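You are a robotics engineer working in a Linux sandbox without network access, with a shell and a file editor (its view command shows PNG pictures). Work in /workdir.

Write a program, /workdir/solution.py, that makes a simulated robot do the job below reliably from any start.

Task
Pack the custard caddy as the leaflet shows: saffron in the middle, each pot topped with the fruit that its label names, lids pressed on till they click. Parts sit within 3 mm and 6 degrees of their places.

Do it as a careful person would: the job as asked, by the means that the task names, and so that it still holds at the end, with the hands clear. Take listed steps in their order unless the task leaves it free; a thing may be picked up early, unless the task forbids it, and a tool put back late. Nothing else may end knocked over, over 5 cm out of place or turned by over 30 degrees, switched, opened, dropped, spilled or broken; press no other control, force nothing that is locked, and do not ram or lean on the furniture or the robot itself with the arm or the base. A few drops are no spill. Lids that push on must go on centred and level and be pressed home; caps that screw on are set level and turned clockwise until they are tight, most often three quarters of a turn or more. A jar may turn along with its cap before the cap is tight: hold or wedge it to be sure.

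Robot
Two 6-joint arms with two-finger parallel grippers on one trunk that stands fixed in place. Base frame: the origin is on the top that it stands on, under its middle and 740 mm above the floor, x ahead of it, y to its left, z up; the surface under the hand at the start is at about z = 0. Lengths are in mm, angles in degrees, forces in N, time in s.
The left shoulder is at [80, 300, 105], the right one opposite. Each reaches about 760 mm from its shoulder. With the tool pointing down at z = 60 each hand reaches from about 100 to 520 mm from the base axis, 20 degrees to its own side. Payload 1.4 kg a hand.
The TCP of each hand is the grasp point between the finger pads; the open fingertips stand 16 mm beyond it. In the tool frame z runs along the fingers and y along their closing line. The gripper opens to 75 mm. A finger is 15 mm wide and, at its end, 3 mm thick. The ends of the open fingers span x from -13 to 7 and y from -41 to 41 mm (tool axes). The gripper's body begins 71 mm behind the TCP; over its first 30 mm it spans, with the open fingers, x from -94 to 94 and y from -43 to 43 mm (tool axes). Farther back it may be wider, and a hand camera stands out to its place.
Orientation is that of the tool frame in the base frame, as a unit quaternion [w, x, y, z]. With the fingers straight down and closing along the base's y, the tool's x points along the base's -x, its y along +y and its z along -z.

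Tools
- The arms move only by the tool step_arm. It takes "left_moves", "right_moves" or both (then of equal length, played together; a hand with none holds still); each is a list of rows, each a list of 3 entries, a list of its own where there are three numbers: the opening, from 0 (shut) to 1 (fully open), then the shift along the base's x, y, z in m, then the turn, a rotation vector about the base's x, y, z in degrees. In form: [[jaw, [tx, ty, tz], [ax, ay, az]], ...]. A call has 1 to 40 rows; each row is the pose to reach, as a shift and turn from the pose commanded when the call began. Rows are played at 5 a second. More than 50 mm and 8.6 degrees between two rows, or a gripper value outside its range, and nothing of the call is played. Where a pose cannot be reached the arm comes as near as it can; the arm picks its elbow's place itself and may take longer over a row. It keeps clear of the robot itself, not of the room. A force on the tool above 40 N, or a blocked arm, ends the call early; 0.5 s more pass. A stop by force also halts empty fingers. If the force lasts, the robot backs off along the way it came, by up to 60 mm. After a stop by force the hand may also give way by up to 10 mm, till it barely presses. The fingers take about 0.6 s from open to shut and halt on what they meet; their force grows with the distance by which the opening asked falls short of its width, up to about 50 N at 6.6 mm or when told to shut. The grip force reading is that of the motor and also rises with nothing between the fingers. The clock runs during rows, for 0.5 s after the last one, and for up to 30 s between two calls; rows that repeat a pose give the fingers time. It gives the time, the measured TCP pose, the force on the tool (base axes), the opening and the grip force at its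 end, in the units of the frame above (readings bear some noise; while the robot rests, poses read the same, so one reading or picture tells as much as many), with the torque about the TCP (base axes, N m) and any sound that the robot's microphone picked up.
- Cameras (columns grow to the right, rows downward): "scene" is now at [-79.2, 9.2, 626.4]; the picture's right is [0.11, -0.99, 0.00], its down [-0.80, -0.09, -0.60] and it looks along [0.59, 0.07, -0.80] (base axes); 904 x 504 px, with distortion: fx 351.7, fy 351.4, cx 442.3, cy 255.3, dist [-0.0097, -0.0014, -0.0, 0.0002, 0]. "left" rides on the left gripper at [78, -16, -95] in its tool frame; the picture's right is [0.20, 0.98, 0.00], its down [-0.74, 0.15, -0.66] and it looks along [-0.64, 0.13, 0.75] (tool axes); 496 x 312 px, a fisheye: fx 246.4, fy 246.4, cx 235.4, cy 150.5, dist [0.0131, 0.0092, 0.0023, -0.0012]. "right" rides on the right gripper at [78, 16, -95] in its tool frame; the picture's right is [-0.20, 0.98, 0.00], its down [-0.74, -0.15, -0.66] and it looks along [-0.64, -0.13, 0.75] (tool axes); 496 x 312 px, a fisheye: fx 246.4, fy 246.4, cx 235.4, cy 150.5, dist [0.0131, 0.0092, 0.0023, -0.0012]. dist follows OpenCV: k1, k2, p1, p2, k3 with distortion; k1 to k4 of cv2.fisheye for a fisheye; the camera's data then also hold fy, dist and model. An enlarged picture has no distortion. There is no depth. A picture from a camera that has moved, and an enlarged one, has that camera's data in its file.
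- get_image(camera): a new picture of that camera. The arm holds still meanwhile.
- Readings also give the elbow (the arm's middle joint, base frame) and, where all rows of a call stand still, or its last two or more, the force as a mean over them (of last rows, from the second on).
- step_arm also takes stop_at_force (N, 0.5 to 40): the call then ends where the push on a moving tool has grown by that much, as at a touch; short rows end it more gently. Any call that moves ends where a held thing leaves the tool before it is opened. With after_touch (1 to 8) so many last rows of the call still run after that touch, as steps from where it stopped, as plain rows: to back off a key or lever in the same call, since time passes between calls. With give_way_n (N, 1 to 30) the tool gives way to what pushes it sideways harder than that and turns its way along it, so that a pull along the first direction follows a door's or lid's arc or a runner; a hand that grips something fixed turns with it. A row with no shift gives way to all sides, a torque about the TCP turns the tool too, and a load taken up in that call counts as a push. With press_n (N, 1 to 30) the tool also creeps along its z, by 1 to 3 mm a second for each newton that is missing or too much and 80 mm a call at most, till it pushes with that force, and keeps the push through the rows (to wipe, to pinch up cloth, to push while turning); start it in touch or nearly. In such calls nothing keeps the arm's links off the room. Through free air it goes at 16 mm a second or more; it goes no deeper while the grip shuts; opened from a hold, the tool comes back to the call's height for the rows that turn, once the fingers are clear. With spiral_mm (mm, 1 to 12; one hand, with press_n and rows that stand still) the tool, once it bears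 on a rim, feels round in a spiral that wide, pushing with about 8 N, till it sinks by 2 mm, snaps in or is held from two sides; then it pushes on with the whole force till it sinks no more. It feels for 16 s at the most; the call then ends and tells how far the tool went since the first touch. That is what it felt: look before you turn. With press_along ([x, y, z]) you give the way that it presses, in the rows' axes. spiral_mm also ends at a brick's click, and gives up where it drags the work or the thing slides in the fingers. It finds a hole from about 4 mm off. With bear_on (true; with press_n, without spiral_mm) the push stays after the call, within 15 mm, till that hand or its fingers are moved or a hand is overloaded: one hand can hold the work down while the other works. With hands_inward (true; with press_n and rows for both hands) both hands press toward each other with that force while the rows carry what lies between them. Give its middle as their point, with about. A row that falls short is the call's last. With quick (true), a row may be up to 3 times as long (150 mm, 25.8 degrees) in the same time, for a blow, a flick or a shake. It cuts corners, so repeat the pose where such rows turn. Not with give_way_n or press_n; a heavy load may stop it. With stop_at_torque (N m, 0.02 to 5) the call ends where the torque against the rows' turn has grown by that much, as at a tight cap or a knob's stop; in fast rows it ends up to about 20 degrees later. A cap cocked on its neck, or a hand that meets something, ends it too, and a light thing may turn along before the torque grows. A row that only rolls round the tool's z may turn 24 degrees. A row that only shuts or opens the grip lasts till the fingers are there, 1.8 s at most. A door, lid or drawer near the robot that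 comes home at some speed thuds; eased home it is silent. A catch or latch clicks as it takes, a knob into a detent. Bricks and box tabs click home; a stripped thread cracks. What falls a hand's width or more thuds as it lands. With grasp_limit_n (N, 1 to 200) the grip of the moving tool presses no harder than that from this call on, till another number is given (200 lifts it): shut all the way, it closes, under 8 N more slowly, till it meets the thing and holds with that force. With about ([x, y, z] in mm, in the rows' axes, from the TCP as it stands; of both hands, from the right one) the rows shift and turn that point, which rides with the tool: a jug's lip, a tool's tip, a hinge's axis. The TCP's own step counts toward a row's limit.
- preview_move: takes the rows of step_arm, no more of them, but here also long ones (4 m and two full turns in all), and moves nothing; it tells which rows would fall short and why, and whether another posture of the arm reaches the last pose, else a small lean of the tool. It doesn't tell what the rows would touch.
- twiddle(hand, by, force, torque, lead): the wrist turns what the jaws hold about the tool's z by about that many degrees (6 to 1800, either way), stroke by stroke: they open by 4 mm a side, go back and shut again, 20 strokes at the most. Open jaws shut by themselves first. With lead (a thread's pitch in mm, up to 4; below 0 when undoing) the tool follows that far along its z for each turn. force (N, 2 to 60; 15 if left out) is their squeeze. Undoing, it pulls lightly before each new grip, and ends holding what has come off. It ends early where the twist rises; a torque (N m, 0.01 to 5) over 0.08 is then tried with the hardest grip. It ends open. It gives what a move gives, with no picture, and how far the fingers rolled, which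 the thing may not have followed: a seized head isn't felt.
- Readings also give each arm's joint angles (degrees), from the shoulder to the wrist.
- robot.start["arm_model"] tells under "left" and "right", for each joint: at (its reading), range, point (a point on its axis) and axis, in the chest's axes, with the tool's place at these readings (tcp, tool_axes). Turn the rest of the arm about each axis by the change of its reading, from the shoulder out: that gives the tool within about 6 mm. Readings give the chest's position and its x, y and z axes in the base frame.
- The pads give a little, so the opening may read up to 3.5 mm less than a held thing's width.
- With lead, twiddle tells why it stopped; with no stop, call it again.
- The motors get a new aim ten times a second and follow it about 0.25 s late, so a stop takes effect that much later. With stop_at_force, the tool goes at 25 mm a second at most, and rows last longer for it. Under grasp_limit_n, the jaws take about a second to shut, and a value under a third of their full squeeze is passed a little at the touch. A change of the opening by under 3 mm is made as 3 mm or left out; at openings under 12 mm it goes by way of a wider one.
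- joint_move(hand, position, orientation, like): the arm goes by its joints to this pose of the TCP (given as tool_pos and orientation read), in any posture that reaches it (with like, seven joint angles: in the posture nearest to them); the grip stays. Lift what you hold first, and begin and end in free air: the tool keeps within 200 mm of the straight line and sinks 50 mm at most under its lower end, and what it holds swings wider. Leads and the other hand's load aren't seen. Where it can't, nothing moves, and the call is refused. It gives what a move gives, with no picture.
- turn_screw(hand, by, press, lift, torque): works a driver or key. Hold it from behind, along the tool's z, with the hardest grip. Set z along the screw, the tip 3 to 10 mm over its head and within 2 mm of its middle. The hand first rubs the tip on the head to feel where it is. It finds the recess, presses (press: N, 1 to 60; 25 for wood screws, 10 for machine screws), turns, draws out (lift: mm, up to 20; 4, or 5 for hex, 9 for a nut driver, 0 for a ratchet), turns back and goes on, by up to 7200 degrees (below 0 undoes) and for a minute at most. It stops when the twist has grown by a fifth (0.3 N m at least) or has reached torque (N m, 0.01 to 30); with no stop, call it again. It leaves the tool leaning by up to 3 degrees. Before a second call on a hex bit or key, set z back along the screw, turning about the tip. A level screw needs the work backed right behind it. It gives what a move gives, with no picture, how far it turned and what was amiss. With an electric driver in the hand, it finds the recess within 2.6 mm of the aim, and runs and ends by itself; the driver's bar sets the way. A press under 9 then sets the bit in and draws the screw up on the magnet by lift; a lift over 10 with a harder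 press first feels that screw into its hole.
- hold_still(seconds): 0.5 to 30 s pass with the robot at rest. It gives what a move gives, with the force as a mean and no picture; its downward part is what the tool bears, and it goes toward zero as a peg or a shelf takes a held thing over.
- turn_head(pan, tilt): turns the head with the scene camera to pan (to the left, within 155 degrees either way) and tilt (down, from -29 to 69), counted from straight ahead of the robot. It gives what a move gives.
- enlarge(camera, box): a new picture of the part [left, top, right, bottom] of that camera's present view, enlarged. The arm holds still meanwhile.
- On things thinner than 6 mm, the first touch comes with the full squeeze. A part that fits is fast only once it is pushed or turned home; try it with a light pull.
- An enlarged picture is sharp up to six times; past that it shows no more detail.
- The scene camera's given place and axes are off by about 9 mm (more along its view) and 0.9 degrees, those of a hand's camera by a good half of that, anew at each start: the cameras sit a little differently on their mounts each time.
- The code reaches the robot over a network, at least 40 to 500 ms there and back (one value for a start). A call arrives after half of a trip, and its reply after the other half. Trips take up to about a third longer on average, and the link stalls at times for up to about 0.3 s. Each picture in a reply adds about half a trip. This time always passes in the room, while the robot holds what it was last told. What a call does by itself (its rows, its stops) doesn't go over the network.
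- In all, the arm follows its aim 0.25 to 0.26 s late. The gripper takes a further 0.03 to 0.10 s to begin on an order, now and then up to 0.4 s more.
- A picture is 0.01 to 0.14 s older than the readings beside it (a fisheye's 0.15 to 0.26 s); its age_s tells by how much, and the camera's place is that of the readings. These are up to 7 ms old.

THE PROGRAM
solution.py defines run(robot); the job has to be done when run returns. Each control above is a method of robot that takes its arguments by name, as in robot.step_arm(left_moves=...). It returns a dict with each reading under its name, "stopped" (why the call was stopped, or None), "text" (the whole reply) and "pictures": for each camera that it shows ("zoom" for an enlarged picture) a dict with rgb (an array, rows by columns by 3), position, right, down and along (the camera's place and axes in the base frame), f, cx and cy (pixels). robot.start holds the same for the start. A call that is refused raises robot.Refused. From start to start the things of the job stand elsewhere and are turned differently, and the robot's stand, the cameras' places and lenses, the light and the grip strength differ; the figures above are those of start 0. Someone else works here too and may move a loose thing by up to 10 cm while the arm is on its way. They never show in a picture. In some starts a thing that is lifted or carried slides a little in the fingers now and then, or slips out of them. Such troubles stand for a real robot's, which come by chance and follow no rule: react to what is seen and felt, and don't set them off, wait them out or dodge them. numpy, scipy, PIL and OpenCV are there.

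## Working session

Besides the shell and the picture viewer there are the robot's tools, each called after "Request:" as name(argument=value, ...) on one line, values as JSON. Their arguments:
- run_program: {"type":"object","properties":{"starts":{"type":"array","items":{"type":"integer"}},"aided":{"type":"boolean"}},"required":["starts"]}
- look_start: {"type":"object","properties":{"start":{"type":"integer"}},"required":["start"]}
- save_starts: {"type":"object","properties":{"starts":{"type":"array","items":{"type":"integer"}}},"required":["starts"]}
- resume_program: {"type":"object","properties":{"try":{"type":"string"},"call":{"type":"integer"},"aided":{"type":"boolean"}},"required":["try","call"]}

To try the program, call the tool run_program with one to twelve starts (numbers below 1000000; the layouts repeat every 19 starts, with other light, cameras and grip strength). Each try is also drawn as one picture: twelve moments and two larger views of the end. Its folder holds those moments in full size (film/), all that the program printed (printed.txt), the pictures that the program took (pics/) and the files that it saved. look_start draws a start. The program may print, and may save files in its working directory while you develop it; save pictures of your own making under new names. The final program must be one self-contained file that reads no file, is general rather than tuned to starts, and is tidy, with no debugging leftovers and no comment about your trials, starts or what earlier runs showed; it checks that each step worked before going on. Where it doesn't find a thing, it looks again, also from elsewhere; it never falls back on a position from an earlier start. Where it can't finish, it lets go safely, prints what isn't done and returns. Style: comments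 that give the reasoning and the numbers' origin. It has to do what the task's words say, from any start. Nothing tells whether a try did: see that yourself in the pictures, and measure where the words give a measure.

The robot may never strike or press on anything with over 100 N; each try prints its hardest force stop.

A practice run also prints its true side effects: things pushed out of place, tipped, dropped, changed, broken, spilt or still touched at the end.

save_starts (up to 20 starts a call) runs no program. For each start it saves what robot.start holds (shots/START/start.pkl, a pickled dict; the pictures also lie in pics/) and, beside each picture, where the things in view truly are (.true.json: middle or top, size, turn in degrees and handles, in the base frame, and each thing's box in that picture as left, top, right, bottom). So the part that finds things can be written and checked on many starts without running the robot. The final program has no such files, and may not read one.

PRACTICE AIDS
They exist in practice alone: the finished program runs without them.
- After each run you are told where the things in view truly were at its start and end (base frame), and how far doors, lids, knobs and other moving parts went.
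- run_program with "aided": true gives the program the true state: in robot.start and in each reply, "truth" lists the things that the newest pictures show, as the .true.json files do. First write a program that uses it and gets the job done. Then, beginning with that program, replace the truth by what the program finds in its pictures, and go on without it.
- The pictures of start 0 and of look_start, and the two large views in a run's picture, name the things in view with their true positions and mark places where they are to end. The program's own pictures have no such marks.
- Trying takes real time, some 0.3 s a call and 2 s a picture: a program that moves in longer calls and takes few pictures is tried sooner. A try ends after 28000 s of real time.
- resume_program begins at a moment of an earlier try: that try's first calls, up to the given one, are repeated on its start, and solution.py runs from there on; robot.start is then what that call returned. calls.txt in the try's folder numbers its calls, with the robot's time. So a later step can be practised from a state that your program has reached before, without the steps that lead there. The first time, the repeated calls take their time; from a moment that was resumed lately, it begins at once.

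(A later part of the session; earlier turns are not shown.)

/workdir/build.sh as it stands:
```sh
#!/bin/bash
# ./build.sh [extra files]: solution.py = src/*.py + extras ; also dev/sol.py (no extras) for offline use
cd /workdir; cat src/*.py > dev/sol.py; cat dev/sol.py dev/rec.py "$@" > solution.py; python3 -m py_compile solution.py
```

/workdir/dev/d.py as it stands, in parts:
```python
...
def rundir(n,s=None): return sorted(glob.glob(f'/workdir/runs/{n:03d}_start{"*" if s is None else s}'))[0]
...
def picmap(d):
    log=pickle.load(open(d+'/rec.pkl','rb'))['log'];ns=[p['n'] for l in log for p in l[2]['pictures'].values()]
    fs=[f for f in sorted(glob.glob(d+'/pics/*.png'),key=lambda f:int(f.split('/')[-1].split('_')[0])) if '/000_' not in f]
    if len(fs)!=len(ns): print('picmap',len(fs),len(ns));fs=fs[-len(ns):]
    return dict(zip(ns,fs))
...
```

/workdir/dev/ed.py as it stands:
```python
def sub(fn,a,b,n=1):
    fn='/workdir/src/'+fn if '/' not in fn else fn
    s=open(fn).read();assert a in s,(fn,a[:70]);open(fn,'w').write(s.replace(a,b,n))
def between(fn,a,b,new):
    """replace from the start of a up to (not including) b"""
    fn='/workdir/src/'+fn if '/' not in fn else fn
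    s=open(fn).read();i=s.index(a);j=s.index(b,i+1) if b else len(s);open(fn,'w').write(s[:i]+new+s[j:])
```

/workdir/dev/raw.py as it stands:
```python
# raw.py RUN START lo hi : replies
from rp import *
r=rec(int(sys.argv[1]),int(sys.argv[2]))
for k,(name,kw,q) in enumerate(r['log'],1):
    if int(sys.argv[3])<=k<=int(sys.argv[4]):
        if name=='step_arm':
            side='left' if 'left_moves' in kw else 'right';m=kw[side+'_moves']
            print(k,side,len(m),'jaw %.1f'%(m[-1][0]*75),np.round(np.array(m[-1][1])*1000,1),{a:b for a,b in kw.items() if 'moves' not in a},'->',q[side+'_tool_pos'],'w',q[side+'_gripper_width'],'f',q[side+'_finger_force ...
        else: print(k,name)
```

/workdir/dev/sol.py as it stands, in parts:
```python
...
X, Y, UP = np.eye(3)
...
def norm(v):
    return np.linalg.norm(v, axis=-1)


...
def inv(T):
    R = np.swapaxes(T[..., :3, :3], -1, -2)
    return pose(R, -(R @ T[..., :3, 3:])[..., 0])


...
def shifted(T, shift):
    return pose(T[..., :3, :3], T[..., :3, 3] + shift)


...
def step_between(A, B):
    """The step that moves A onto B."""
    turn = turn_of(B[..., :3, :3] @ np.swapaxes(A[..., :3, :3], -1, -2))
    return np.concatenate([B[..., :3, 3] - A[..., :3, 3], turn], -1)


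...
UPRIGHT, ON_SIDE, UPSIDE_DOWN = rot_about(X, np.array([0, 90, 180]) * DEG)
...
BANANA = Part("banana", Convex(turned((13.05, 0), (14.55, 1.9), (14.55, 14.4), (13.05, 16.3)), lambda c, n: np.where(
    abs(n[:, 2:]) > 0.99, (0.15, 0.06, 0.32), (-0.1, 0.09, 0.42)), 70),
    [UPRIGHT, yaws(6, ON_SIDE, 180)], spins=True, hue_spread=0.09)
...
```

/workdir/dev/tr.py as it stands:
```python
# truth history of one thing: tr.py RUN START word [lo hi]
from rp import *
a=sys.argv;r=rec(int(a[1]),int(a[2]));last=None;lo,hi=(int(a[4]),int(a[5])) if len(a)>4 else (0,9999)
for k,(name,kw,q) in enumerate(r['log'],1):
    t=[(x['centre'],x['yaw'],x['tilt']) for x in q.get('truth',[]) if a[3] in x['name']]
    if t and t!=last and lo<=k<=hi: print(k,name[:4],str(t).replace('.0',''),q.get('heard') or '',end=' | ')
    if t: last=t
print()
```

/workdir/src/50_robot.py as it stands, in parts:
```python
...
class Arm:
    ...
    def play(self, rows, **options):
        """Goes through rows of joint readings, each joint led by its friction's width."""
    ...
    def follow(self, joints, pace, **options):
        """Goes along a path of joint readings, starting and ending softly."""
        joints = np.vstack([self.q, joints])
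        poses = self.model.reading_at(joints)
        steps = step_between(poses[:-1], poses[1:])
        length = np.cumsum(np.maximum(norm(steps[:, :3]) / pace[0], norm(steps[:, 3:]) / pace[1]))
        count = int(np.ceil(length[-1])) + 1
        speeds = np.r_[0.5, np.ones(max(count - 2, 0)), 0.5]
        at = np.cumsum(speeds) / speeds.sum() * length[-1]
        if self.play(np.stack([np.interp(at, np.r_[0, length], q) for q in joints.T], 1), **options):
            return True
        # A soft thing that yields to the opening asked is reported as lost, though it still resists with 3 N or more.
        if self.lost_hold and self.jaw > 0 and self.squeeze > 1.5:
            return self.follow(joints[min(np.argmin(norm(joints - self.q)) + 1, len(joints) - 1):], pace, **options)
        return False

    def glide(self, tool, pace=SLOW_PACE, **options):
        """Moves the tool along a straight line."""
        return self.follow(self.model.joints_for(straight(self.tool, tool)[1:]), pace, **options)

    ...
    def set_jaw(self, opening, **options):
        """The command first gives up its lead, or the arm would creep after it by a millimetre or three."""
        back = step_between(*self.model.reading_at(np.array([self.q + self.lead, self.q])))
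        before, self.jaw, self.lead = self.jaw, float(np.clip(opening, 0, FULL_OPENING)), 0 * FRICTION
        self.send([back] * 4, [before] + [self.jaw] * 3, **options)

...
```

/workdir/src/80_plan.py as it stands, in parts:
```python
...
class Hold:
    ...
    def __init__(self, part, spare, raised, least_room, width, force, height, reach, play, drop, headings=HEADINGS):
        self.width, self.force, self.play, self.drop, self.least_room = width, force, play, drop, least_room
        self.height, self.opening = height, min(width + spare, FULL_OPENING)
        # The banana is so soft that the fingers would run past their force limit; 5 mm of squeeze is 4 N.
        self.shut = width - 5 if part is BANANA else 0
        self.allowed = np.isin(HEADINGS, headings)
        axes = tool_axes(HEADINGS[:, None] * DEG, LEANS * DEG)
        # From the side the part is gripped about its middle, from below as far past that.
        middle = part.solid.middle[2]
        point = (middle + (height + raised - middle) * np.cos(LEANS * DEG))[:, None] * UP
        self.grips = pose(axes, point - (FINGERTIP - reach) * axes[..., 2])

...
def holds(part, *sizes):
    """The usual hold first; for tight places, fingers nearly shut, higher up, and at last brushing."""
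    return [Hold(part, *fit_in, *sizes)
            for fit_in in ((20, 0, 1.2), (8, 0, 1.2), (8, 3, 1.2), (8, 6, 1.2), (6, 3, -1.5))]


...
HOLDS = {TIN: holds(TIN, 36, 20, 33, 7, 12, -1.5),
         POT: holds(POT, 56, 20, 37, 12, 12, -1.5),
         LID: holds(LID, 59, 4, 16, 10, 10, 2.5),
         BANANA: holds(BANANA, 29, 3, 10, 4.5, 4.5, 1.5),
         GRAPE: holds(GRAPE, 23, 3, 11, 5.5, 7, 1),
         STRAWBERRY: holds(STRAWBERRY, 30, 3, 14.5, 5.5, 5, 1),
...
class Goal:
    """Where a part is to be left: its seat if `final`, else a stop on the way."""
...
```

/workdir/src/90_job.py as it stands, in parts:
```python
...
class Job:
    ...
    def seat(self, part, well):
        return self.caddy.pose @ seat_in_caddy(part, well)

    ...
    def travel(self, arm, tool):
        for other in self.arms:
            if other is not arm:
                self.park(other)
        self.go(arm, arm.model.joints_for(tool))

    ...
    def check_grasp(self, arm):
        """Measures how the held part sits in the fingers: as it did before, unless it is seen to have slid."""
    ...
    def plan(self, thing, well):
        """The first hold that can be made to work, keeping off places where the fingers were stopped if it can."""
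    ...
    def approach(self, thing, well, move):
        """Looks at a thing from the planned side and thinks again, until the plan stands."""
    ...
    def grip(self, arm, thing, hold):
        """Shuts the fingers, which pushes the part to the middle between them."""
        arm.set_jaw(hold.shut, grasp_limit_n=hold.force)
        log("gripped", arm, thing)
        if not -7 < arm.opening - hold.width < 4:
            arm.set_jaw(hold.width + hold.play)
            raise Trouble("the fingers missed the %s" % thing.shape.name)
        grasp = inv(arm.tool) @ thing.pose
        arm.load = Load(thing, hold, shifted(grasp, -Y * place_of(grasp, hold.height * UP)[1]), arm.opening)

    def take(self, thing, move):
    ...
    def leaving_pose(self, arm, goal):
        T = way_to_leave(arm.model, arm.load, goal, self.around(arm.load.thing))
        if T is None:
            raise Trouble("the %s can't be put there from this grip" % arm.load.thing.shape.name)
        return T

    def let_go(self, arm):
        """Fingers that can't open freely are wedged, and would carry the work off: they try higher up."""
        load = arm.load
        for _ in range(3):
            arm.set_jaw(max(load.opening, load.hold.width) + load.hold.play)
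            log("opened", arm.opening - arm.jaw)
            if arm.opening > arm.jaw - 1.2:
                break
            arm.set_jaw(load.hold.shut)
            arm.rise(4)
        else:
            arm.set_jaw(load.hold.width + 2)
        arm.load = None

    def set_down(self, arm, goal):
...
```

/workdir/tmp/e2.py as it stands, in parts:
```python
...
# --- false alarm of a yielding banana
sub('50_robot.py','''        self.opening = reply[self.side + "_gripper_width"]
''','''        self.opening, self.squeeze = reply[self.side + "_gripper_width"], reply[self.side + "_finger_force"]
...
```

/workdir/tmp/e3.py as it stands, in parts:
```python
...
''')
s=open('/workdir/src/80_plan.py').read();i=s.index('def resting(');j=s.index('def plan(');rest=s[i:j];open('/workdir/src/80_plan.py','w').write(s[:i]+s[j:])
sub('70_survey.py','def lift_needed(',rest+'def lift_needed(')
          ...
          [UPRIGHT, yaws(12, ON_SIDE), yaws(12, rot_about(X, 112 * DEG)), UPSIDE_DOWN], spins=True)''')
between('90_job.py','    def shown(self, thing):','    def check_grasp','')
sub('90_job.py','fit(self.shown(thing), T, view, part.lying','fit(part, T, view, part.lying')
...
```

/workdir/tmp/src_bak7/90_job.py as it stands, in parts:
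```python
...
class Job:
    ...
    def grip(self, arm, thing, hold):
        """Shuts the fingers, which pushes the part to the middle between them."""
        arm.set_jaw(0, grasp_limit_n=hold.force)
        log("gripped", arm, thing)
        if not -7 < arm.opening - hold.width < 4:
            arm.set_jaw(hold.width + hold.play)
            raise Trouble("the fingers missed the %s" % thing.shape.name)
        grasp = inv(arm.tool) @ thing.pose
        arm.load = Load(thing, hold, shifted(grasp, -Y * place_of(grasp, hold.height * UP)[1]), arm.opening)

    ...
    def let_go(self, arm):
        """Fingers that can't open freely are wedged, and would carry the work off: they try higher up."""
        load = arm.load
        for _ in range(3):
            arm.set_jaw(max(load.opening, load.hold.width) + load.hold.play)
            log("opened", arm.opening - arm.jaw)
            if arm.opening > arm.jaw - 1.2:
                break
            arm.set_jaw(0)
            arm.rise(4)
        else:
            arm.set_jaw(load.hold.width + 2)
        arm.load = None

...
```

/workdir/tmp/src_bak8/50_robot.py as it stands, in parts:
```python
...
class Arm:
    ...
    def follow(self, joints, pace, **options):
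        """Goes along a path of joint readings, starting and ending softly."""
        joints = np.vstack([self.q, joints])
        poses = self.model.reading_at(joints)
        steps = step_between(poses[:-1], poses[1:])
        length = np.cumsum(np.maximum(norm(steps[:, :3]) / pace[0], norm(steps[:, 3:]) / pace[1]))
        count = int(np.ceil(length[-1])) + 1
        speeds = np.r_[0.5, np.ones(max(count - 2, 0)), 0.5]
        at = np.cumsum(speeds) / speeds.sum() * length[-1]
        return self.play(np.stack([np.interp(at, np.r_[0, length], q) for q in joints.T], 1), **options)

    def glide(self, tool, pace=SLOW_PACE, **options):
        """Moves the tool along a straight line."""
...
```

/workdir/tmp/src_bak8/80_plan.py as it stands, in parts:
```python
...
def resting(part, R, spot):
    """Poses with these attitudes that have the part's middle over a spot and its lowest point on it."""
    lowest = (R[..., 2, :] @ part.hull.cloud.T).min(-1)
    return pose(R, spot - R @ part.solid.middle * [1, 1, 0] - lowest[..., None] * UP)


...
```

```bash
cd /workdir
cd dev; python3 - <<'E'
from ed import *
sub('80_plan.py','''        # The banana is so soft that the fingers would run past their force limit; 5 mm of squeeze is 4 N.
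        self.shut = width - 5 if part is BANANA else 0
''','')
sub('80_plan.py','holds(BANANA, 29, 3,','holds(BANANA, 29, 1,')
sub('90_job.py','arm.set_jaw(hold.shut, grasp_limit_n=hold.force)','arm.set_jaw(0, grasp_limit_n=hold.force)')
sub('90_job.py','arm.set_jaw(load.hold.shut)','arm.set_jaw(0)')
between('50_robot.py','        if self.play(np.stack([np.interp','    def glide','''        return self.play(np.stack([np.interp(at, np.r_[0, length], q) for q in joints.T], 1), **options)

''')
E
cd ..; cat > tmp/res.py <<'E'
_RESUME=('/workdir/runs/039_start245/state_0277.pkl',277)
def _experiment(job):
    th=[t for t in job.loose if t.shape is BANANA][0];spots=[np.array([270.,340,10]),np.array([380.,200,10])];out=[]
    for k in range(24):
        for h in HOLDS[BANANA]: h.force=1 if k<14 else 1.5
        move=job.approach(th,'banana',job.plan(th,'banana'));arm=move.arm
        job.take(th,move);f0=(arm.opening,arm.squeeze);g0=arm.load.grasp
        job.travel(arm,shifted(job.seat(BANANA,'banana'),40*UP)@inv(job.seat(BANANA,'banana'))@job.leaving_pose(arm,Goal(job.seat(BANANA,'banana'),True,True))@inv(arm.load.grasp))
        job.check_grasp(arm)
        print('%.1f/%.1f>%.1f/%.1f slid %.1f'%(*f0,arm.opening,arm.squeeze,norm(step_between(g0,arm.load.grasp)[:3])),end=' | ')
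        job.set_down(arm,Goal(resting(BANANA,UPRIGHT,spots[k%2]),True))
E
./build.sh dev/trace.py tmp/res.py; grep -n "shut\|squeeze" src/*.py | cut -c1-170
```

```text
src/50_robot.py:87:        self.opening, self.squeeze = reply[self.side + "_gripper_width"], reply[self.side + "_finger_force"]
src/80_plan.py:84:    """The usual hold first; for tight places, fingers nearly shut, higher up, and at last brushing."""
src/90_job.py:214:                # Fingers that haven't shut may still cradle it, so they go on as if they held it.
src/90_job.py:502:        """Presses a lid with the shut fingers' tips on the middle of its top; true if it has clicked."""
```

Request:
resume_program(try="039_start245", call=277, aided=true)

```text
start 245: the program ran to its end; ended at 1200 s after 436 calls; force stops 0; side effects: none; picture: runs/044_start245/film.png
truly, at the start (base frame, mm): custard caddy middle [317.0, 0.0, 15.0], turned -90.0 degrees; saffron tin middle [214.0, 129.0, 25.0], turned 175.0 degrees; custard pot middle [483.0, 284.0, 27.0], turned -61.0 degrees; custard pot middle [268.0, 271.0, 37.0], turned 90.0 degrees; custard pot middle [355.0, 416.0, 34.0], turned 64.0 degrees; custard pot middle [361.0, 320.0, 37.0], turned 13.0 degrees; ripe strawberry middle [164.0, -107.0, 14.0], turned 43.0 degrees; seedless grape middle [221.0, -129.0, 11.0], turned -79.0 degrees; apple piece middle [171.0, -162.0, 11.0], turned 165.0 degrees; banana slice middle [265.0, 400.0, 18.0], turned -91.0 degrees; dome lid middle [268.0, -271.0, 32.0], turned 90.0 degrees; dome lid middle [285.0, -399.0, 32.0], turned -61.0 degrees; dome lid middle [368.0, -271.0, 32.0], turned 90.0 degrees; dome lid middle [371.0, -160.0, 32.0], turned -90.0 degrees;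 pot board middle [318.0, 275.0, 5.0], turned -90.0 degrees; lid board middle [318.0, -275.0, 5.0], turned -90.0 degrees
truly, at the end (base frame, mm): custard caddy middle [318.0, 0.0, 15.0], turned -90.0 degrees; saffron tin middle [321.0, 0.0, 31.0], turned -119.0 degrees; custard pot middle [270.0, 50.0, 38.0], turned -130.0 degrees; custard pot middle [269.0, -50.0, 38.0], turned -29.0 degrees; custard pot middle [369.0, 50.0, 38.0], turned -69.0 degrees; custard pot middle [369.0, -50.0, 38.0], turned -51.0 degrees; ripe strawberry middle [270.0, 48.0, 69.0], turned -83.0 degrees; seedless grape middle [221.0, -129.0, 11.0], turned -79.0 degrees; apple piece middle [369.0, 50.0, 66.0], turned -90.0 degrees; banana slice middle [376.0, 198.0, 18.0], turned -159.0 degrees; dome lid middle [268.0, -271.0, 32.0], turned 90.0 degrees; dome lid middle [285.0, -399.0, 32.0], turned -61.0 degrees; dome lid middle [368.0, -271.0, 32.0], turned 90.0 degrees; dome lid middle [371.0, -160.0, 32.0], turned -90.0 degrees; lemon wedge middle [318.0, 182.0, 20.0], turned 175.0 degrees; pot board middle [318.0, 275.0, 5.0], turned -90.0 degrees
24.0/5.0>24.0/4.6 slid 0.3 | 23.1/5.2>23.1/5.2 slid 0.1 | 25.5/1.9>25.5/1.8 slid 0.1 | 26.7/0.7>26.7/0.9 slid 0.1 | 23.4/5.6>23.4/4.8 slid 0.1 | 25.8/1.9>25.8/1.8 slid 0.1 | 24.3/3.1>24.3/2.6 slid 0.0 | 25.8/1.6>25.8/1.5 slid 0.1 | 24.3/3.3>24.3/3.7 slid 0.0 | 25.8/2.2>25.8/1.7 slid 0.1 | 23.7/3.9>23.7/4.5 slid 0.1 | 26.7/1.2>26.7/1.2 slid 0.1 | 23.4/4.8>23.4/4.0 slid 0.1 | 26.7/1.2>26.7/1.4 slid 0.2 | 24.6/3.8>24.6/3.4 slid 0.1 | 25.2/2.6>25.2/2.6 slid 0.0 | 27.3/0.6>27.3/0.4 slid 0.1 | 25.8/2.1>25.8/2.2 slid 0.1 | 24.6/3.4>24.6/2.9 slid 0.1 | 22.8/5.5>22.8/5.0 slid 0.0 | 23.7/3.3>23.7/3.1 slid 0.0 | 22.8/5.2>22.8/5.0 slid 0.0 | 25.2/2.2>25.2/1.4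 slid 0.1 | 25.5/1.6>25.5/1.5 slid 0.1 | calls 713 real 383 cpu 58
```

```bash
cd /workdir; sed -i 's/        self.opening, self.squeeze = reply\[self.side + "_gripper_width"\], reply\[self.side + "_finger_force"\]/        self.opening = reply[self.side + "_gripper_width"]/' src/50_robot.py; awk '/plan apple apple/{f=1} f' runs/039_start246/trace.txt | grep -v ' caddy caddy' | grep -v 'placed \(apple\|straw\|grape\)' | cut -c1-190 | head -90
```

```text
293 plan apple apple cost 8.2 right final (True, False, 0) lean 22 at [ 189. -134.   22.]
297 inspect apple sc 0.94 sh 1.00 d [ 0.2 -0.4 -1.3] [-0.9 -1.9  0.9] tilt 0
299 inspect apple sc 0.89 sh 1.00 d [ 0.4 -0.8  0. ] [-0.8  0.1 -1. ] tilt 1
303 inspect apple sc 0.89 sh 1.00 d [ 0.3 -0.2 -0.5] [-0.4 -0.  -0.9] tilt 1
303 before grip [-0.8  0.  -1. ] [0.  0.2 0.9] F [-0.4, 0.2, 0.4] w 55.9   
304 gripped w 35.7 f 6.4
306 in hand apple sc 0.98 sh 0.68 d [0.  0.1 0.2] [ 0.2 -0.6  0.3] tilt 1 (0.98 0.99)
309 in hand apple sc 0.95 sh 0.68 d [-0.2 -0.1  0.2] [0.2 0.1 0.1] tilt 0 (0.95 0.94)
312 in hand apple sc 0.96 sh 0.68 d [-0.1 -0.2  0.2] [0.6 0.1 0.3] tilt 0 (0.96 0.95)
347 down [-1.7  0.5 -1.4] [-0.1  0.3  0.2] F [0.6, 0.3, 0.6] w 35.7 7.5  
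354 plan apple apple cost 8.2 right final (True, False, 3) lean 22 at [386.  24.  66.]
356 inspect apple sc 0.91 sh 1.00 d [ 1.1 -0.3  0. ] [-0.4 -0.5 -0.6] tilt 0
359 inspect apple sc 0.89 sh 1.00 d [-0.9  0.6  0.1] [-0.3 -0.4  0.3] tilt 1
368 inspect apple sc 0.87 sh 1.00 d [-0.2 -0.8 -0.1] [0.2 0.7 1.1] tilt 0
368 before grip [-0.3  0.8  0.4] [-0.2 -0.8 -1.1] F [0.1, -0.8, 0.1] w 44.8   
369 gripped w 19.4 f 2.3
370 TROUBLE the fingers missed the apple
381 survey cad[336,73,14] ban[154,399,8] lem[303,238,20] lid[253,-215,31] lid[355,-195,31] lid[338,-95,31] lid[224,-303,31]
385 search 
385 fallen apple [385.  26.  68.] t6 0.76 1.00 0.79 TRUE off [ 0. -0.  2.] t0
394 pinpoint apple [387.  23.  69.] t6 -> t3 value 0.70 TRUE off [ 0. -1.  0.] t0
400 plan apple apple cost 8.7 left final (True, False, 3) lean 22 at [385.  22.  66.]
403 inspect apple sc 0.87 sh 1.00 d [ 0.4 -0.2  0. ] [-0.5 -0.1 -0.1] tilt 3
409 inspect apple sc 0.79 sh 1.00 d [-0.4 -0.  -0. ] [ 0.5 -0.1 -0. ] tilt 1
415 inspect apple sc 0.89 sh 1.00 d [-1.7 -1.   0.1] [ 0.4 -0.1 -0.2] tilt 1
415 before grip [-0.3  0.9 -1.4] [-0.4  0.2  0.1] F [0.1, 0.4, -0.3] w 44.1   
416 gripped w 35.7 f 3.3
418 in hand apple sc 0.89 sh 0.81 d [-0.1 -0.4  0.6] [ 1.4 -0.3 -0.8] tilt 3 (0.89 0.91)
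420 in hand apple sc 0.90 sh 0.81 d [ 0.1 -0.3  0.6] [ 1.3 -0.4 -0.2] tilt 0 (0.90 0.90)
423 in hand apple sc 0.88 sh 0.81 d [ 0.  -0.3  0.6] [ 1.6 -0.5 -0.4] tilt 0 (0.88 0.87)
433 down [-0.1  0.1 -0.2] [0.1 0.4 0.2] F [-0.6, 1.4, -1.0] w 35.7 5.0  
440 plan banana banana cost 10.9 left final (True, True, 0) lean 15 at [154. 399.   8.]
442 inspect banana sc 0.86 sh 1.00 d [-0.8  0.4  1.9] [ 0.9 -0.   0. ] tilt 1
444 inspect banana sc 0.74 sh 1.00 d [-0.2  0.1  0.3] [0.3 0.1 0. ] tilt 2
447 inspect banana sc 0.72 sh 1.00 d [-0.2 -0.  -0.2] [-0.1 -0.  -0. ] tilt 2
447 before grip [-0.5  0.6 -0.6] [0.2 0.2 0.1] F [0.1, -0.6, 0.9] w 48.6   
448 gripped w 24.3 f 4.2
450 in hand banana sc 0.76 sh 0.53 d [ 0.2 -0.3 -0. ] [0.4 0.6 0. ] tilt 2 (0.76 0.76)
453 in hand banana sc 0.63 sh 0.54 d [-0.   0.3 -0.1] [ 0.5 -0.2 -0. ] tilt 0 (0.63 0.64)
456 in hand banana sc 0.67 sh 0.59 d [ 0.1  0.2 -0.2] [-0.3  2.3  0. ] tilt 1 (0.67 0.73)
460 TROUBLE the left arm was stopped: something is in its way
476 survey cad[336,73,14] ban[236,-119,18] lem[303,238,20] lid[253,-215,31] lid[355,-195,31] lid[224,-303,31] lid[338,-95,31]
482 pinpoint banana [ 236. -119.   18.] t0 -> t1 value 0.73 TRUE off [-1.  1.  1.] t0
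492 plan banana banana cost 7.5 right final (True, True, 0) lean 8 at [ 235. -119.   19.]
495 inspect banana sc 0.71 sh 1.00 d [-0.1 -0.9 -0.3] [0.2 0.4 0. ] tilt 1
497 inspect banana sc 0.73 sh 1.00 d [ 0.4 -0.9 -0.1] [ 0.2 -0.1  0. ] tilt 1
502 inspect banana sc 0.75 sh 1.00 d [-0.7 -0.   0.2] [-0.2  0.4  0. ] tilt 1
502 before grip [-0.2  0.3 -0.3] [ 0.2 -0.3  0.2] F [-0.1, -1.6, -1.9] w 49.0   
503 gripped w 25.8 f 2.3
505 in hand banana sc 0.72 sh 0.57 d [0.1 0.3 0.1] [-0.2  0.2  0. ] tilt 1 (0.72 0.67)
507 in hand banana sc 0.76 sh 0.59 d [-0.1  0.4  0. ] [ 0.3 -0.7  0. ] tilt 0 (0.76 0.75)
510 in hand banana sc 0.53 sh 0.57 d [0.8 0.7 0.6] [-1.6  1.2 -0. ] tilt 3 (0.53 0.55)
514 TROUBLE the right arm was stopped: something is in its way
529 survey cad[336,73,14] ban[239,-118,18] lem[303,238,20] lid[253,-215,31] lid[355,-195,31] lid[338,-95,31] lid[224,-303,31]
535 pinpoint banana [ 239. -118.   18.] t0 -> t1 value 0.76 TRUE off [-1.  1.  2.] t0
545 plan strawberry strawberry cost 10.7 left final (True, False, 2) lean 0 at [383. 122.  70.]
547 inspect strawberry sc 0.78 sh 1.00 d [ 1.7 -0.7 -0. ] [ 0.  -0.   7.1] tilt 0
550 plan banana banana cost 6.7 right final (True, True, 0) lean 8 at [ 238. -117.   20.]
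553 inspect banana sc 0.77 sh 1.00 d [ 1.  -0.6 -1.8] [ 0.5 -1.   2.6] tilt 1
555 inspect banana sc 0.72 sh 1.00 d [ 0.6 -1.1 -0. ] [ 0.2 -0.4 -0. ] tilt 1
558 inspect banana sc 0.76 sh 1.00 d [-0.5 -0.2 -0. ] [-0.2  0.5  0. ] tilt 0
558 before grip [-0.6 -0.9 -1.9] [-0.1 -0.3  0. ] F [-0.5, 0.1, 1.1] w 48.6   
559 gripped w 23.9 f 4.5
561 in hand banana sc 0.69 sh 0.56 d [0.3 0.1 0.2] [0.2 0.6 0. ] tilt 1 (0.69 0.65)
563 in hand banana sc 0.78 sh 0.56 d [0.  0.3 0.2] [-0.4  0.1 -0. ] tilt 1 (0.78 0.78)
566 in hand banana sc 0.92 sh 0.60 d [0.2 0.5 1.5] [ 24.6 -17.3   0.4] tilt 31 (0.54 0.92)
567 TROUBLE the banana can't be put there from this grip
584 survey cad[336,73,14] ban[237,-116,18] lem[303,238,20] lid[253,-215,31] lid[355,-195,31] lid[224,-303,31] lid[338,-95,31]
590 pinpoint banana [ 237. -116.   18.] t0 -> t1 value 0.75 TRUE off [-1.  1.  2.] t0
600 plan banana banana cost 6.6 right final (True, True, 0) lean 8 at [ 235. -116.   20.]
603 inspect banana sc 0.77 sh 1.00 d [ 0.8 -0.5 -1.7] [ 0.7 -0.9  1.8] tilt 1
605 inspect banana sc 0.73 sh 1.00 d [ 0.3 -0.7  0. ] [ 0.3 -0.2  0. ] tilt 1
610 inspect banana sc 0.78 sh 1.00 d [-0.5 -0.1 -0.1] [-0.3  0.4  0. ] tilt 1
610 before grip [ 0.2  0.4 -0.4] [ 0.3 -0.1  0.1] F [-0.6, -0.6, -1.0] w 49.0   
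611 gripped w 24.7 f 2.9
613 in hand banana sc 0.70 sh 0.63 d [ 0.   0.1 -0.1] [ 0.1 -0.6 -0. ] tilt 1 (0.70 0.68)
615 in hand banana sc 0.81 sh 0.60 d [-0.1  0.  -0. ] [-0.5 -0.1  0. ] tilt 2 (0.81 0.82)
618 in hand banana sc 0.53 sh 0.63 d [0.3 0.5 0.4] [ 0.8 -0.7 -0. ] tilt 2 (0.53 0.47)
622 TROUBLE the right arm was stopped: something is in its way
638 survey cad[336,73,14] ban[238,-122,18] lem[303,238,20] lid[253,-215,31] lid[355,-195,31] lid[338,-95,31] lid[224,-303,31]
644 pinpoint banana [ 238. -122.   18.] t0 -> t1 value 0.74 TRUE off [-1.  1.  1.] t0
654 plan banana banana cost 7.2 right final (True, True, 0) lean 8 at [ 237. -121.   19.]
657 inspect banana sc 0.76 sh 1.00 d [ 0.4 -0.7 -0.4] [-0.1  0.5  0. ] tilt 1
659 inspect banana sc 0.70 sh 1.00 d [ 0.4 -0.7  0.1] [ 0.3 -0.2  0. ] tilt 1
664 inspect banana sc 0.75 sh 1.00 d [-0.2 -0.4 -0.4] [-0.2  0.3  0. ] tilt 1
664 before grip [-0.1 -0.9 -1.4] [ 0.1 -0.1  0.3] F [-0.2, 0.4, -0.4] w 48.6   
665 gripped w 23.9 f 5.1
667 in hand banana sc 0.70 sh 0.61 d [ 0.1  0.2 -0. ] [ 0.1  0.  -0. ] tilt 1 (0.70 0.70)
669 in hand banana sc 0.81 sh 0.59 d [-0.1  0.2  0. ] [-0.6 -0.   0. ] tilt 2 (0.81 0.81)
672 in hand banana sc 0.93 sh 0.63 d [-0.1 -0.1  0.1] [ 24.8 -19.6  -0.7] tilt 31 (0.48 0.93)
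```

```bash
cd /workdir/dev; python3 - <<'E'
from rp import *
d=rundir(39,248);ims=[cv2.imread(picmap(d)[k]) for k in (274,278)]
ims=[np.clip(i*130./i.mean(),0,255).astype(np.uint8) for i in ims]
cv2.imwrite('/workdir/tmp/m0.png',np.hstack(ims))
E
```

```text
(no output)
```

View /workdir/tmp/m0.png

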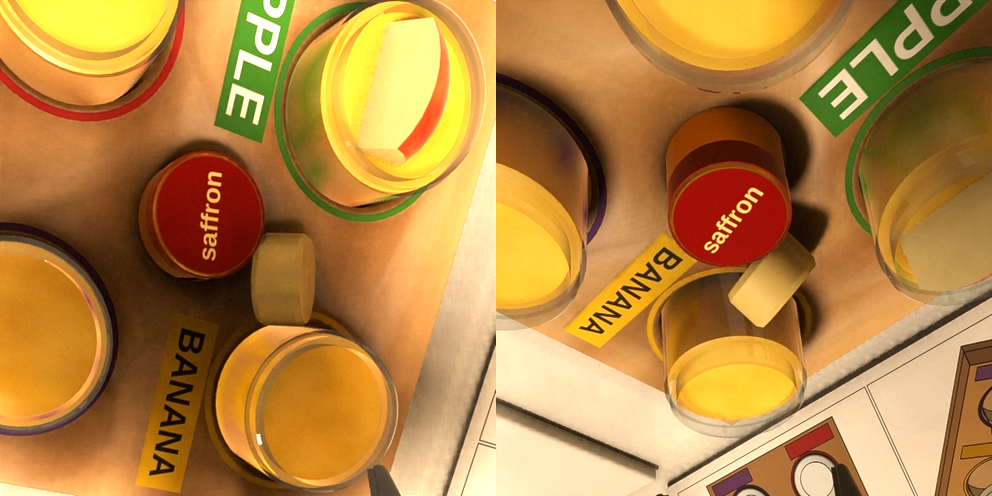

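```bash
cd /workdir/dev; python3 tr.py 39 246 pot 0 460 | tr '|' '\n' | grep -n "301\|300\|302" | cut -c1-220 | head -12; grep -n "pot" ../runs/039_start246/trace.txt | grep "plan\|placed" | cut -c1-220; grep "placed apple" ../runs/039_start246/trace.txt | cut -c1-220 | head -4; python3 raw.py 39 246 312 372 | grep -v enlarge | cut -c1-150
```

```text
35: 154 step [([384, 471, 33], 86, 17), ([399, 114, 38], 51, 0), ([399, 14, 38], -150, 0), ([300, 14, 59], 58, 0)]  
37: 156 step [([384, 471, 33], 86, 17), ([399, 114, 38], 51, 0), ([399, 14, 38], -150, 0), ([300, 15, 58], 58, 0)]  
64: 458 step [([299, 114, 38], -16, 0), ([399, 115, 38], 53, 0), ([399, 14, 38], -150, 0), ([301, 15, 49], 59, 33)]  
65: 459 step [([299, 114, 38], -16, 0), ([399, 115, 38], 53, 0), ([399, 14, 38], -150, 0), ([300, 15, 49], 59, 32)]  
66: 460 step [([299, 114, 38], -16, 0), ([399, 115, 38], 53, 0), ([399, 14, 38], -150, 0), ([300, 15, 50], 59, 31)]  
35:83 plan pot apple cost 3.4 left final (True, True, 0) lean 8 at [251. 507.  27.]
49:106 placed pot sc 0.68 sh 0.89 d [-0.9 -0.2 -0. ] [-0.1 -0.1  0. ] tilt 0 (0.68 0.70) TRUE tilt 0 z [11.0, 64.0] local [-50.   50.5  38. ] yaw 30 seen [-49.2  50.2  37.7] yaw -50
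50:106 plan pot strawberry cost 2.6 left final (True, True, 0) lean 0 at [242. 317.  37.]
64:135 placed pot sc 0.68 sh 0.85 d [-0.8 -0.1  0.2] [-0.1 -0.1  0. ] tilt 0 (0.68 0.68) TRUE tilt 0 z [11.0, 64.0] local [-50.  -49.5  38. ] yaw -129 seen [-49.3 -49.9  37.9] yaw -175
65:135 plan pot banana cost 2.5 left final (True, True, 0) lean 0 at [353. 328.  37.]
79:161 placed pot sc 0.66 sh 0.89 d [-0.4  0.7  0.7] [-0.3 -0.   0. ] tilt 0 (0.66 0.66) TRUE tilt 0 z [11.0, 64.0] local [50.  49.5 38. ] yaw -122 seen [50.3 49.5 38.4] yaw 145
80:161 plan pot grape cost 3.7 left final (True, True, 0) lean 15 at [366. 478.  34.]
94:183 placed pot sc 0.72 sh 0.76 d [-0.3 -0.2 -0.3] [-0.2 -0.3 -0. ] tilt 0 (0.72 0.72) TRUE tilt 0 z [11.0, 64.0] local [ 50.  -49.5  38. ] yaw 164 seen [ 50.2 -49.7  37.4] yaw 80
350 placed apple sc 0.91 sh 1.00 d [-0.9  2.7  0.1] [0.  0.3 0.1] tilt 0 (0.91 0.88) TRUE tilt 0 z [55.0, 77.0] local [-49.   47.5  66. ] yaw 0 seen [-49.1  47.3  65.9] yaw 0
354 placed apple sc 0.89 sh 1.00 d [-1.1  2.   0. ] [ 0.2  0.3 -0.5] tilt 0 (0.89 0.89) TRUE tilt 0 z [55.0, 77.0] local [-49.   47.5  66. ] yaw 0 seen [-48.9  47.9  65.9] yaw -0
406 placed apple sc 0.83 sh 1.00 d [-0.   2.7 -0. ] [ 0.5 -0.2  0.4] tilt 1 (0.83 0.84) TRUE tilt 0 z [55.0, 77.0] local [-49.   47.5  66. ] yaw -2 seen [-50.   47.3  65.9] yaw -2
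436 placed apple sc 0.85 sh 1.00 d [-0.2 -0.3  0. ] [ 0.3 -0.  -0.1] tilt 0 (0.85 0.86) TRUE tilt 0 z [55.0, 77.0] local [-49.   49.5  66. ] yaw 0 seen [-49.8  50.3  65.9] yaw 0
314 right 3 jaw 0.0 [-0.4  1.6 -2.9] {} -> [399.9, 9.9, 87.6] w 35.7 f 6.4 F [2.1, 1.1, 0.8]  
315 right 3 jaw 0.0 [ 2.9  0.9 -2.3] {} -> [402.1, 9.0, 87.0] w 35.7 f 6.7 F [4.7, 4.5, 1.6]  
316 right 3 jaw 0.0 [-1.6  1.4  0.1] {} -> [400.6, 10.8, 88.4] w 35.7 f 6.4 F [0.4, -0.2, 0.1]  
317 right 3 jaw 0.0 [ 0.6 -1.8 -3.7] {} -> [401.3, 9.8, 85.2] w 35.7 f 5.6 F [0.7, 0.0, -0.6]  
318 right 3 jaw 0.0 [-0.2  1.2  3.1] {} -> [400.4, 11.0, 88.8] w 35.7 f 6.1 F [2.5, 0.4, 0.5]  
319 right 3 jaw 0.0 [-0.  -1.2 -3.8] {} -> [400.6, 10.7, 83.5] w 35.7 f 6.1 F [-2.9, -0.6, 1.6]  
320 right 3 jaw 0.0 [ 2.  -0.4  9.7] {} -> [402.5, 10.4, 90.2] w 35.7 f 6.4 F [3.6, 3.3, 1.1]  
321 right 3 jaw 0.0 [-1.9  0.6 -4.5] {} -> [402.0, 11.5, 88.4] w 35.7 f 5.6 F [0.3, 0.2, 1.6]  
322 right 3 jaw 0.0 [ 1.  -0.8 -2.1] {} -> [401.8, 11.0, 88.2] w 35.7 f 6.3 F [-3.1, -3.6, -2.0]  
323 right 3 jaw 0.0 [-0.8 -1.  -1.2] {} -> [402.5, 10.1, 88.3] w 35.7 f 6.0 F [-5.2, -3.8, -2.2]  
325 right 3 jaw 0.0 [-4.5 -0.5 -4.3] {} -> [402.1, 10.4, 88.2] w 35.7 f 6.0 F [0.4, 0.6, 2.6]  
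326 right 3 jaw 0.0 [-1.   0.1 -0.6] {} -> [401.6, 11.0, 88.5] w 35.7 f 5.7 F [0.5, 0.8, 1.8]  
327 right 3 jaw 0.0 [-0.1 -2.  -1.9] {} -> [401.9, 10.5, 88.4] w 35.7 f 6.2 F [0.4, 0.4, 2.3]  
328 right 3 jaw 0.0 [-1.   0.3 -0.9] {} -> [402.0, 10.6, 88.2] w 35.7 f 6.1 F [0.5, 0.6, 3.3]  
329 right 3 jaw 0.0 [-1.9  0.4  1.8] {} -> [401.2, 11.4, 88.4] w 35.7 f 6.0 F [1.6, 0.7, 2.2]  
330 right 3 jaw 0.0 [-0.9 -3.8 -4.4] {} -> [401.3, 10.3, 88.0] w 35.7 f 5.6 F [-1.0, -0.7, 1.5]  
331 right 3 jaw 0.0 [-0.2  1.4  0.4] {} -> [401.2, 10.5, 88.1] w 35.7 f 6.1 F [-0.8, -0.9, 2.8]  
332 right 3 jaw 0.0 [-0.8 -0.5 -1.6] {} -> [401.2, 10.1, 87.9] w 35.7 f 5.7 F [0.0, 1.3, 4.5]  
333 right 3 jaw 0.0 [-1.6 -0.9 -4.1] {} -> [400.6, 11.3, 87.6] w 35.7 f 6.1 F [0.2, -0.2, 3.9]  
335 right 3 jaw 0.0 [-2.3  0.8  3.1] {} -> [399.9, 11.4, 87.4] w 35.7 f 6.2 F [1.2, 0.7, 4.2]  
336 right 3 jaw 0.0 [-0.   0.8 -2.7] {} -> [399.7, 11.5, 87.1] w 35.7 f 6.4 F [-0.3, -0.3, 4.3]  
338 right 3 jaw 0.0 [-1.7  0.7 -1.3] {} -> [399.5, 11.6, 86.9] w 35.7 f 5.5 F [0.6, -1.0, 5.2]  
339 right 3 jaw 0.0 [-0.9 -0.4 -2. ] {} -> [398.7, 10.7, 84.4] w 35.7 f 4.9 F [0.1, -1.9, 2.7]  
340 right 3 jaw 0.0 [0.1 1.3 2.4] {} -> [396.0, 9.9, 79.7] w 35.7 f 4.2 F [0.3, -1.8, 1.6]  
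341 right 3 jaw 0.0 [3.2 1.  6.5] {} -> [396.4, 9.8, 80.0] w 35.7 f 3.8 F [1.2, 1.5, 0.9]  
342 right 3 jaw 0.0 [2.4 1.8 5.9] {} -> [396.6, 10.2, 80.8] w 35.7 f 4.1 F [2.2, 2.8, 0.3]  
343 right 3 jaw 0.0 [2.2 1.2 5. ] {} -> [396.0, 9.2, 85.1] w 35.7 f 4.0 F [-2.7, -2.0, -1.0]  
344 right 3 jaw 0.0 [ 0.6  2.  -1.6] {} -> [395.9, 10.3, 84.6] w 35.7 f 4.6 F [-0.4, -0.7, 0.3]  
345 right 3 jaw 0.0 [ 3.7  1.4 -0.7] {} -> [397.7, 12.2, 85.5] w 35.7 f 4.7 F [-0.4, 0.5, 0.7]  
346 right 3 jaw 0.0 [ 0.6 -1.8 -1.4] {} -> [398.0, 11.8, 85.3] w 35.7 f 4.3 F [0.6, 0.3, 0.6]  
348 right 4 jaw 42.0 [-1.5  0.6  1.3] {} -> [397.4, 12.3, 85.1] w 41.8 f 0.0 F [0.8, 0.7, 1.4]  
351 right 8 jaw 42.0 [ 0.9 -1.2 38.7] {} -> [397.6, 11.2, 124.2] w 41.8 f 0.1 F [-1.8, -1.9, -0.6]  
352 right 9 jaw 42.0 [-41.3  18.   27.2] {} -> [357.0, 29.5, 149.4] w 41.8 f 0.0 F [-0.3, -0.6, -0.6]  
355 right 10 jaw 44.0 [ 42.4 -50.7  15.9] {} -> [398.9, -20.2, 163.9] w 44.8 f 0.0 F [-1.2, -0.2, -1.3]  
357 right 4 jaw 44.0 [  0.   14.3 -35.1] {} -> [398.4, -6.9, 129.6] w 44.8 f 0.1 F [0.5, 0.0, 0.1]  
360 right 8 jaw 44.0 [ -1.6  15.8 -40.4] {} -> [396.7, 8.0, 93.5] w 44.8 f 0.0 F [-1.5, -1.8, 0.2]  
361 right 3 jaw 44.0 [1.2 1.2 2.6] {} -> [397.8, 8.9, 94.6] w 44.8 f 0.0 F [-1.1, -1.2, 0.1]  
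362 right 3 jaw 44.0 [ 1.3 -0.1  1.6] {} -> [399.6, 10.3, 96.6] w 44.8 f 0.0 F [-1.9, -0.9, -0.8]  
363 right 3 jaw 44.0 [-0.5 -0.1  2.6] {} -> [399.7, 10.2, 95.0] w 44.8 f 0.0 F [1.6, 1.6, 0.6]  
364 right 3 jaw 44.0 [-3.3 -0.8  0.9] {} -> [397.1, 8.9, 95.3] w 44.8 f 0.0 F [0.6, 0.3, 0.2]  
365 right 3 jaw 44.0 [4.8 2.4 2.5] {} -> [400.7, 11.3, 101.0] w 44.8 f 0.1 F [0.1, 1.0, 0.5]  
366 right 3 jaw 44.0 [-2.5 -1.8 -8.2] {} -> [398.4, 9.6, 95.0] w 44.8 f 0.1 F [0.6, 0.3, -0.3]  
367 right 4 jaw 44.0 [ -0.5   4.7 -10.6] {} -> [398.0, 14.0, 86.4] w 44.8 f 0.1 F [0.1, -0.8, 0.1]  
369 right 4 jaw 0.0 [0.3 0.2 3.2] {'grasp_limit_n': 3} -> [397.6, 13.7, 91.0] w 19.4 f 2.3 F [2.4, 0.6, 2.8]  
370 right 4 jaw 42.0 [0. 0. 0.] {} -> [397.5, 13.4, 87.4] w 42.2 f 0.0 F [-0.4, -0.2, -0.2]  
371 right 9 jaw 42.0 [ 0.9 -1.2 44. ] {} -> [398.4, 12.8, 131.6] w 42.2 f 0.1 F [-2.0, -1.4, -0.8]  
372 right 18 jaw 42.0 [-140.3 -385.2  200. ] {} -> [260.1, -370.7, 330.6] w 42.2 f 0.1 F [1.6, 0.1, 0.0]  
```

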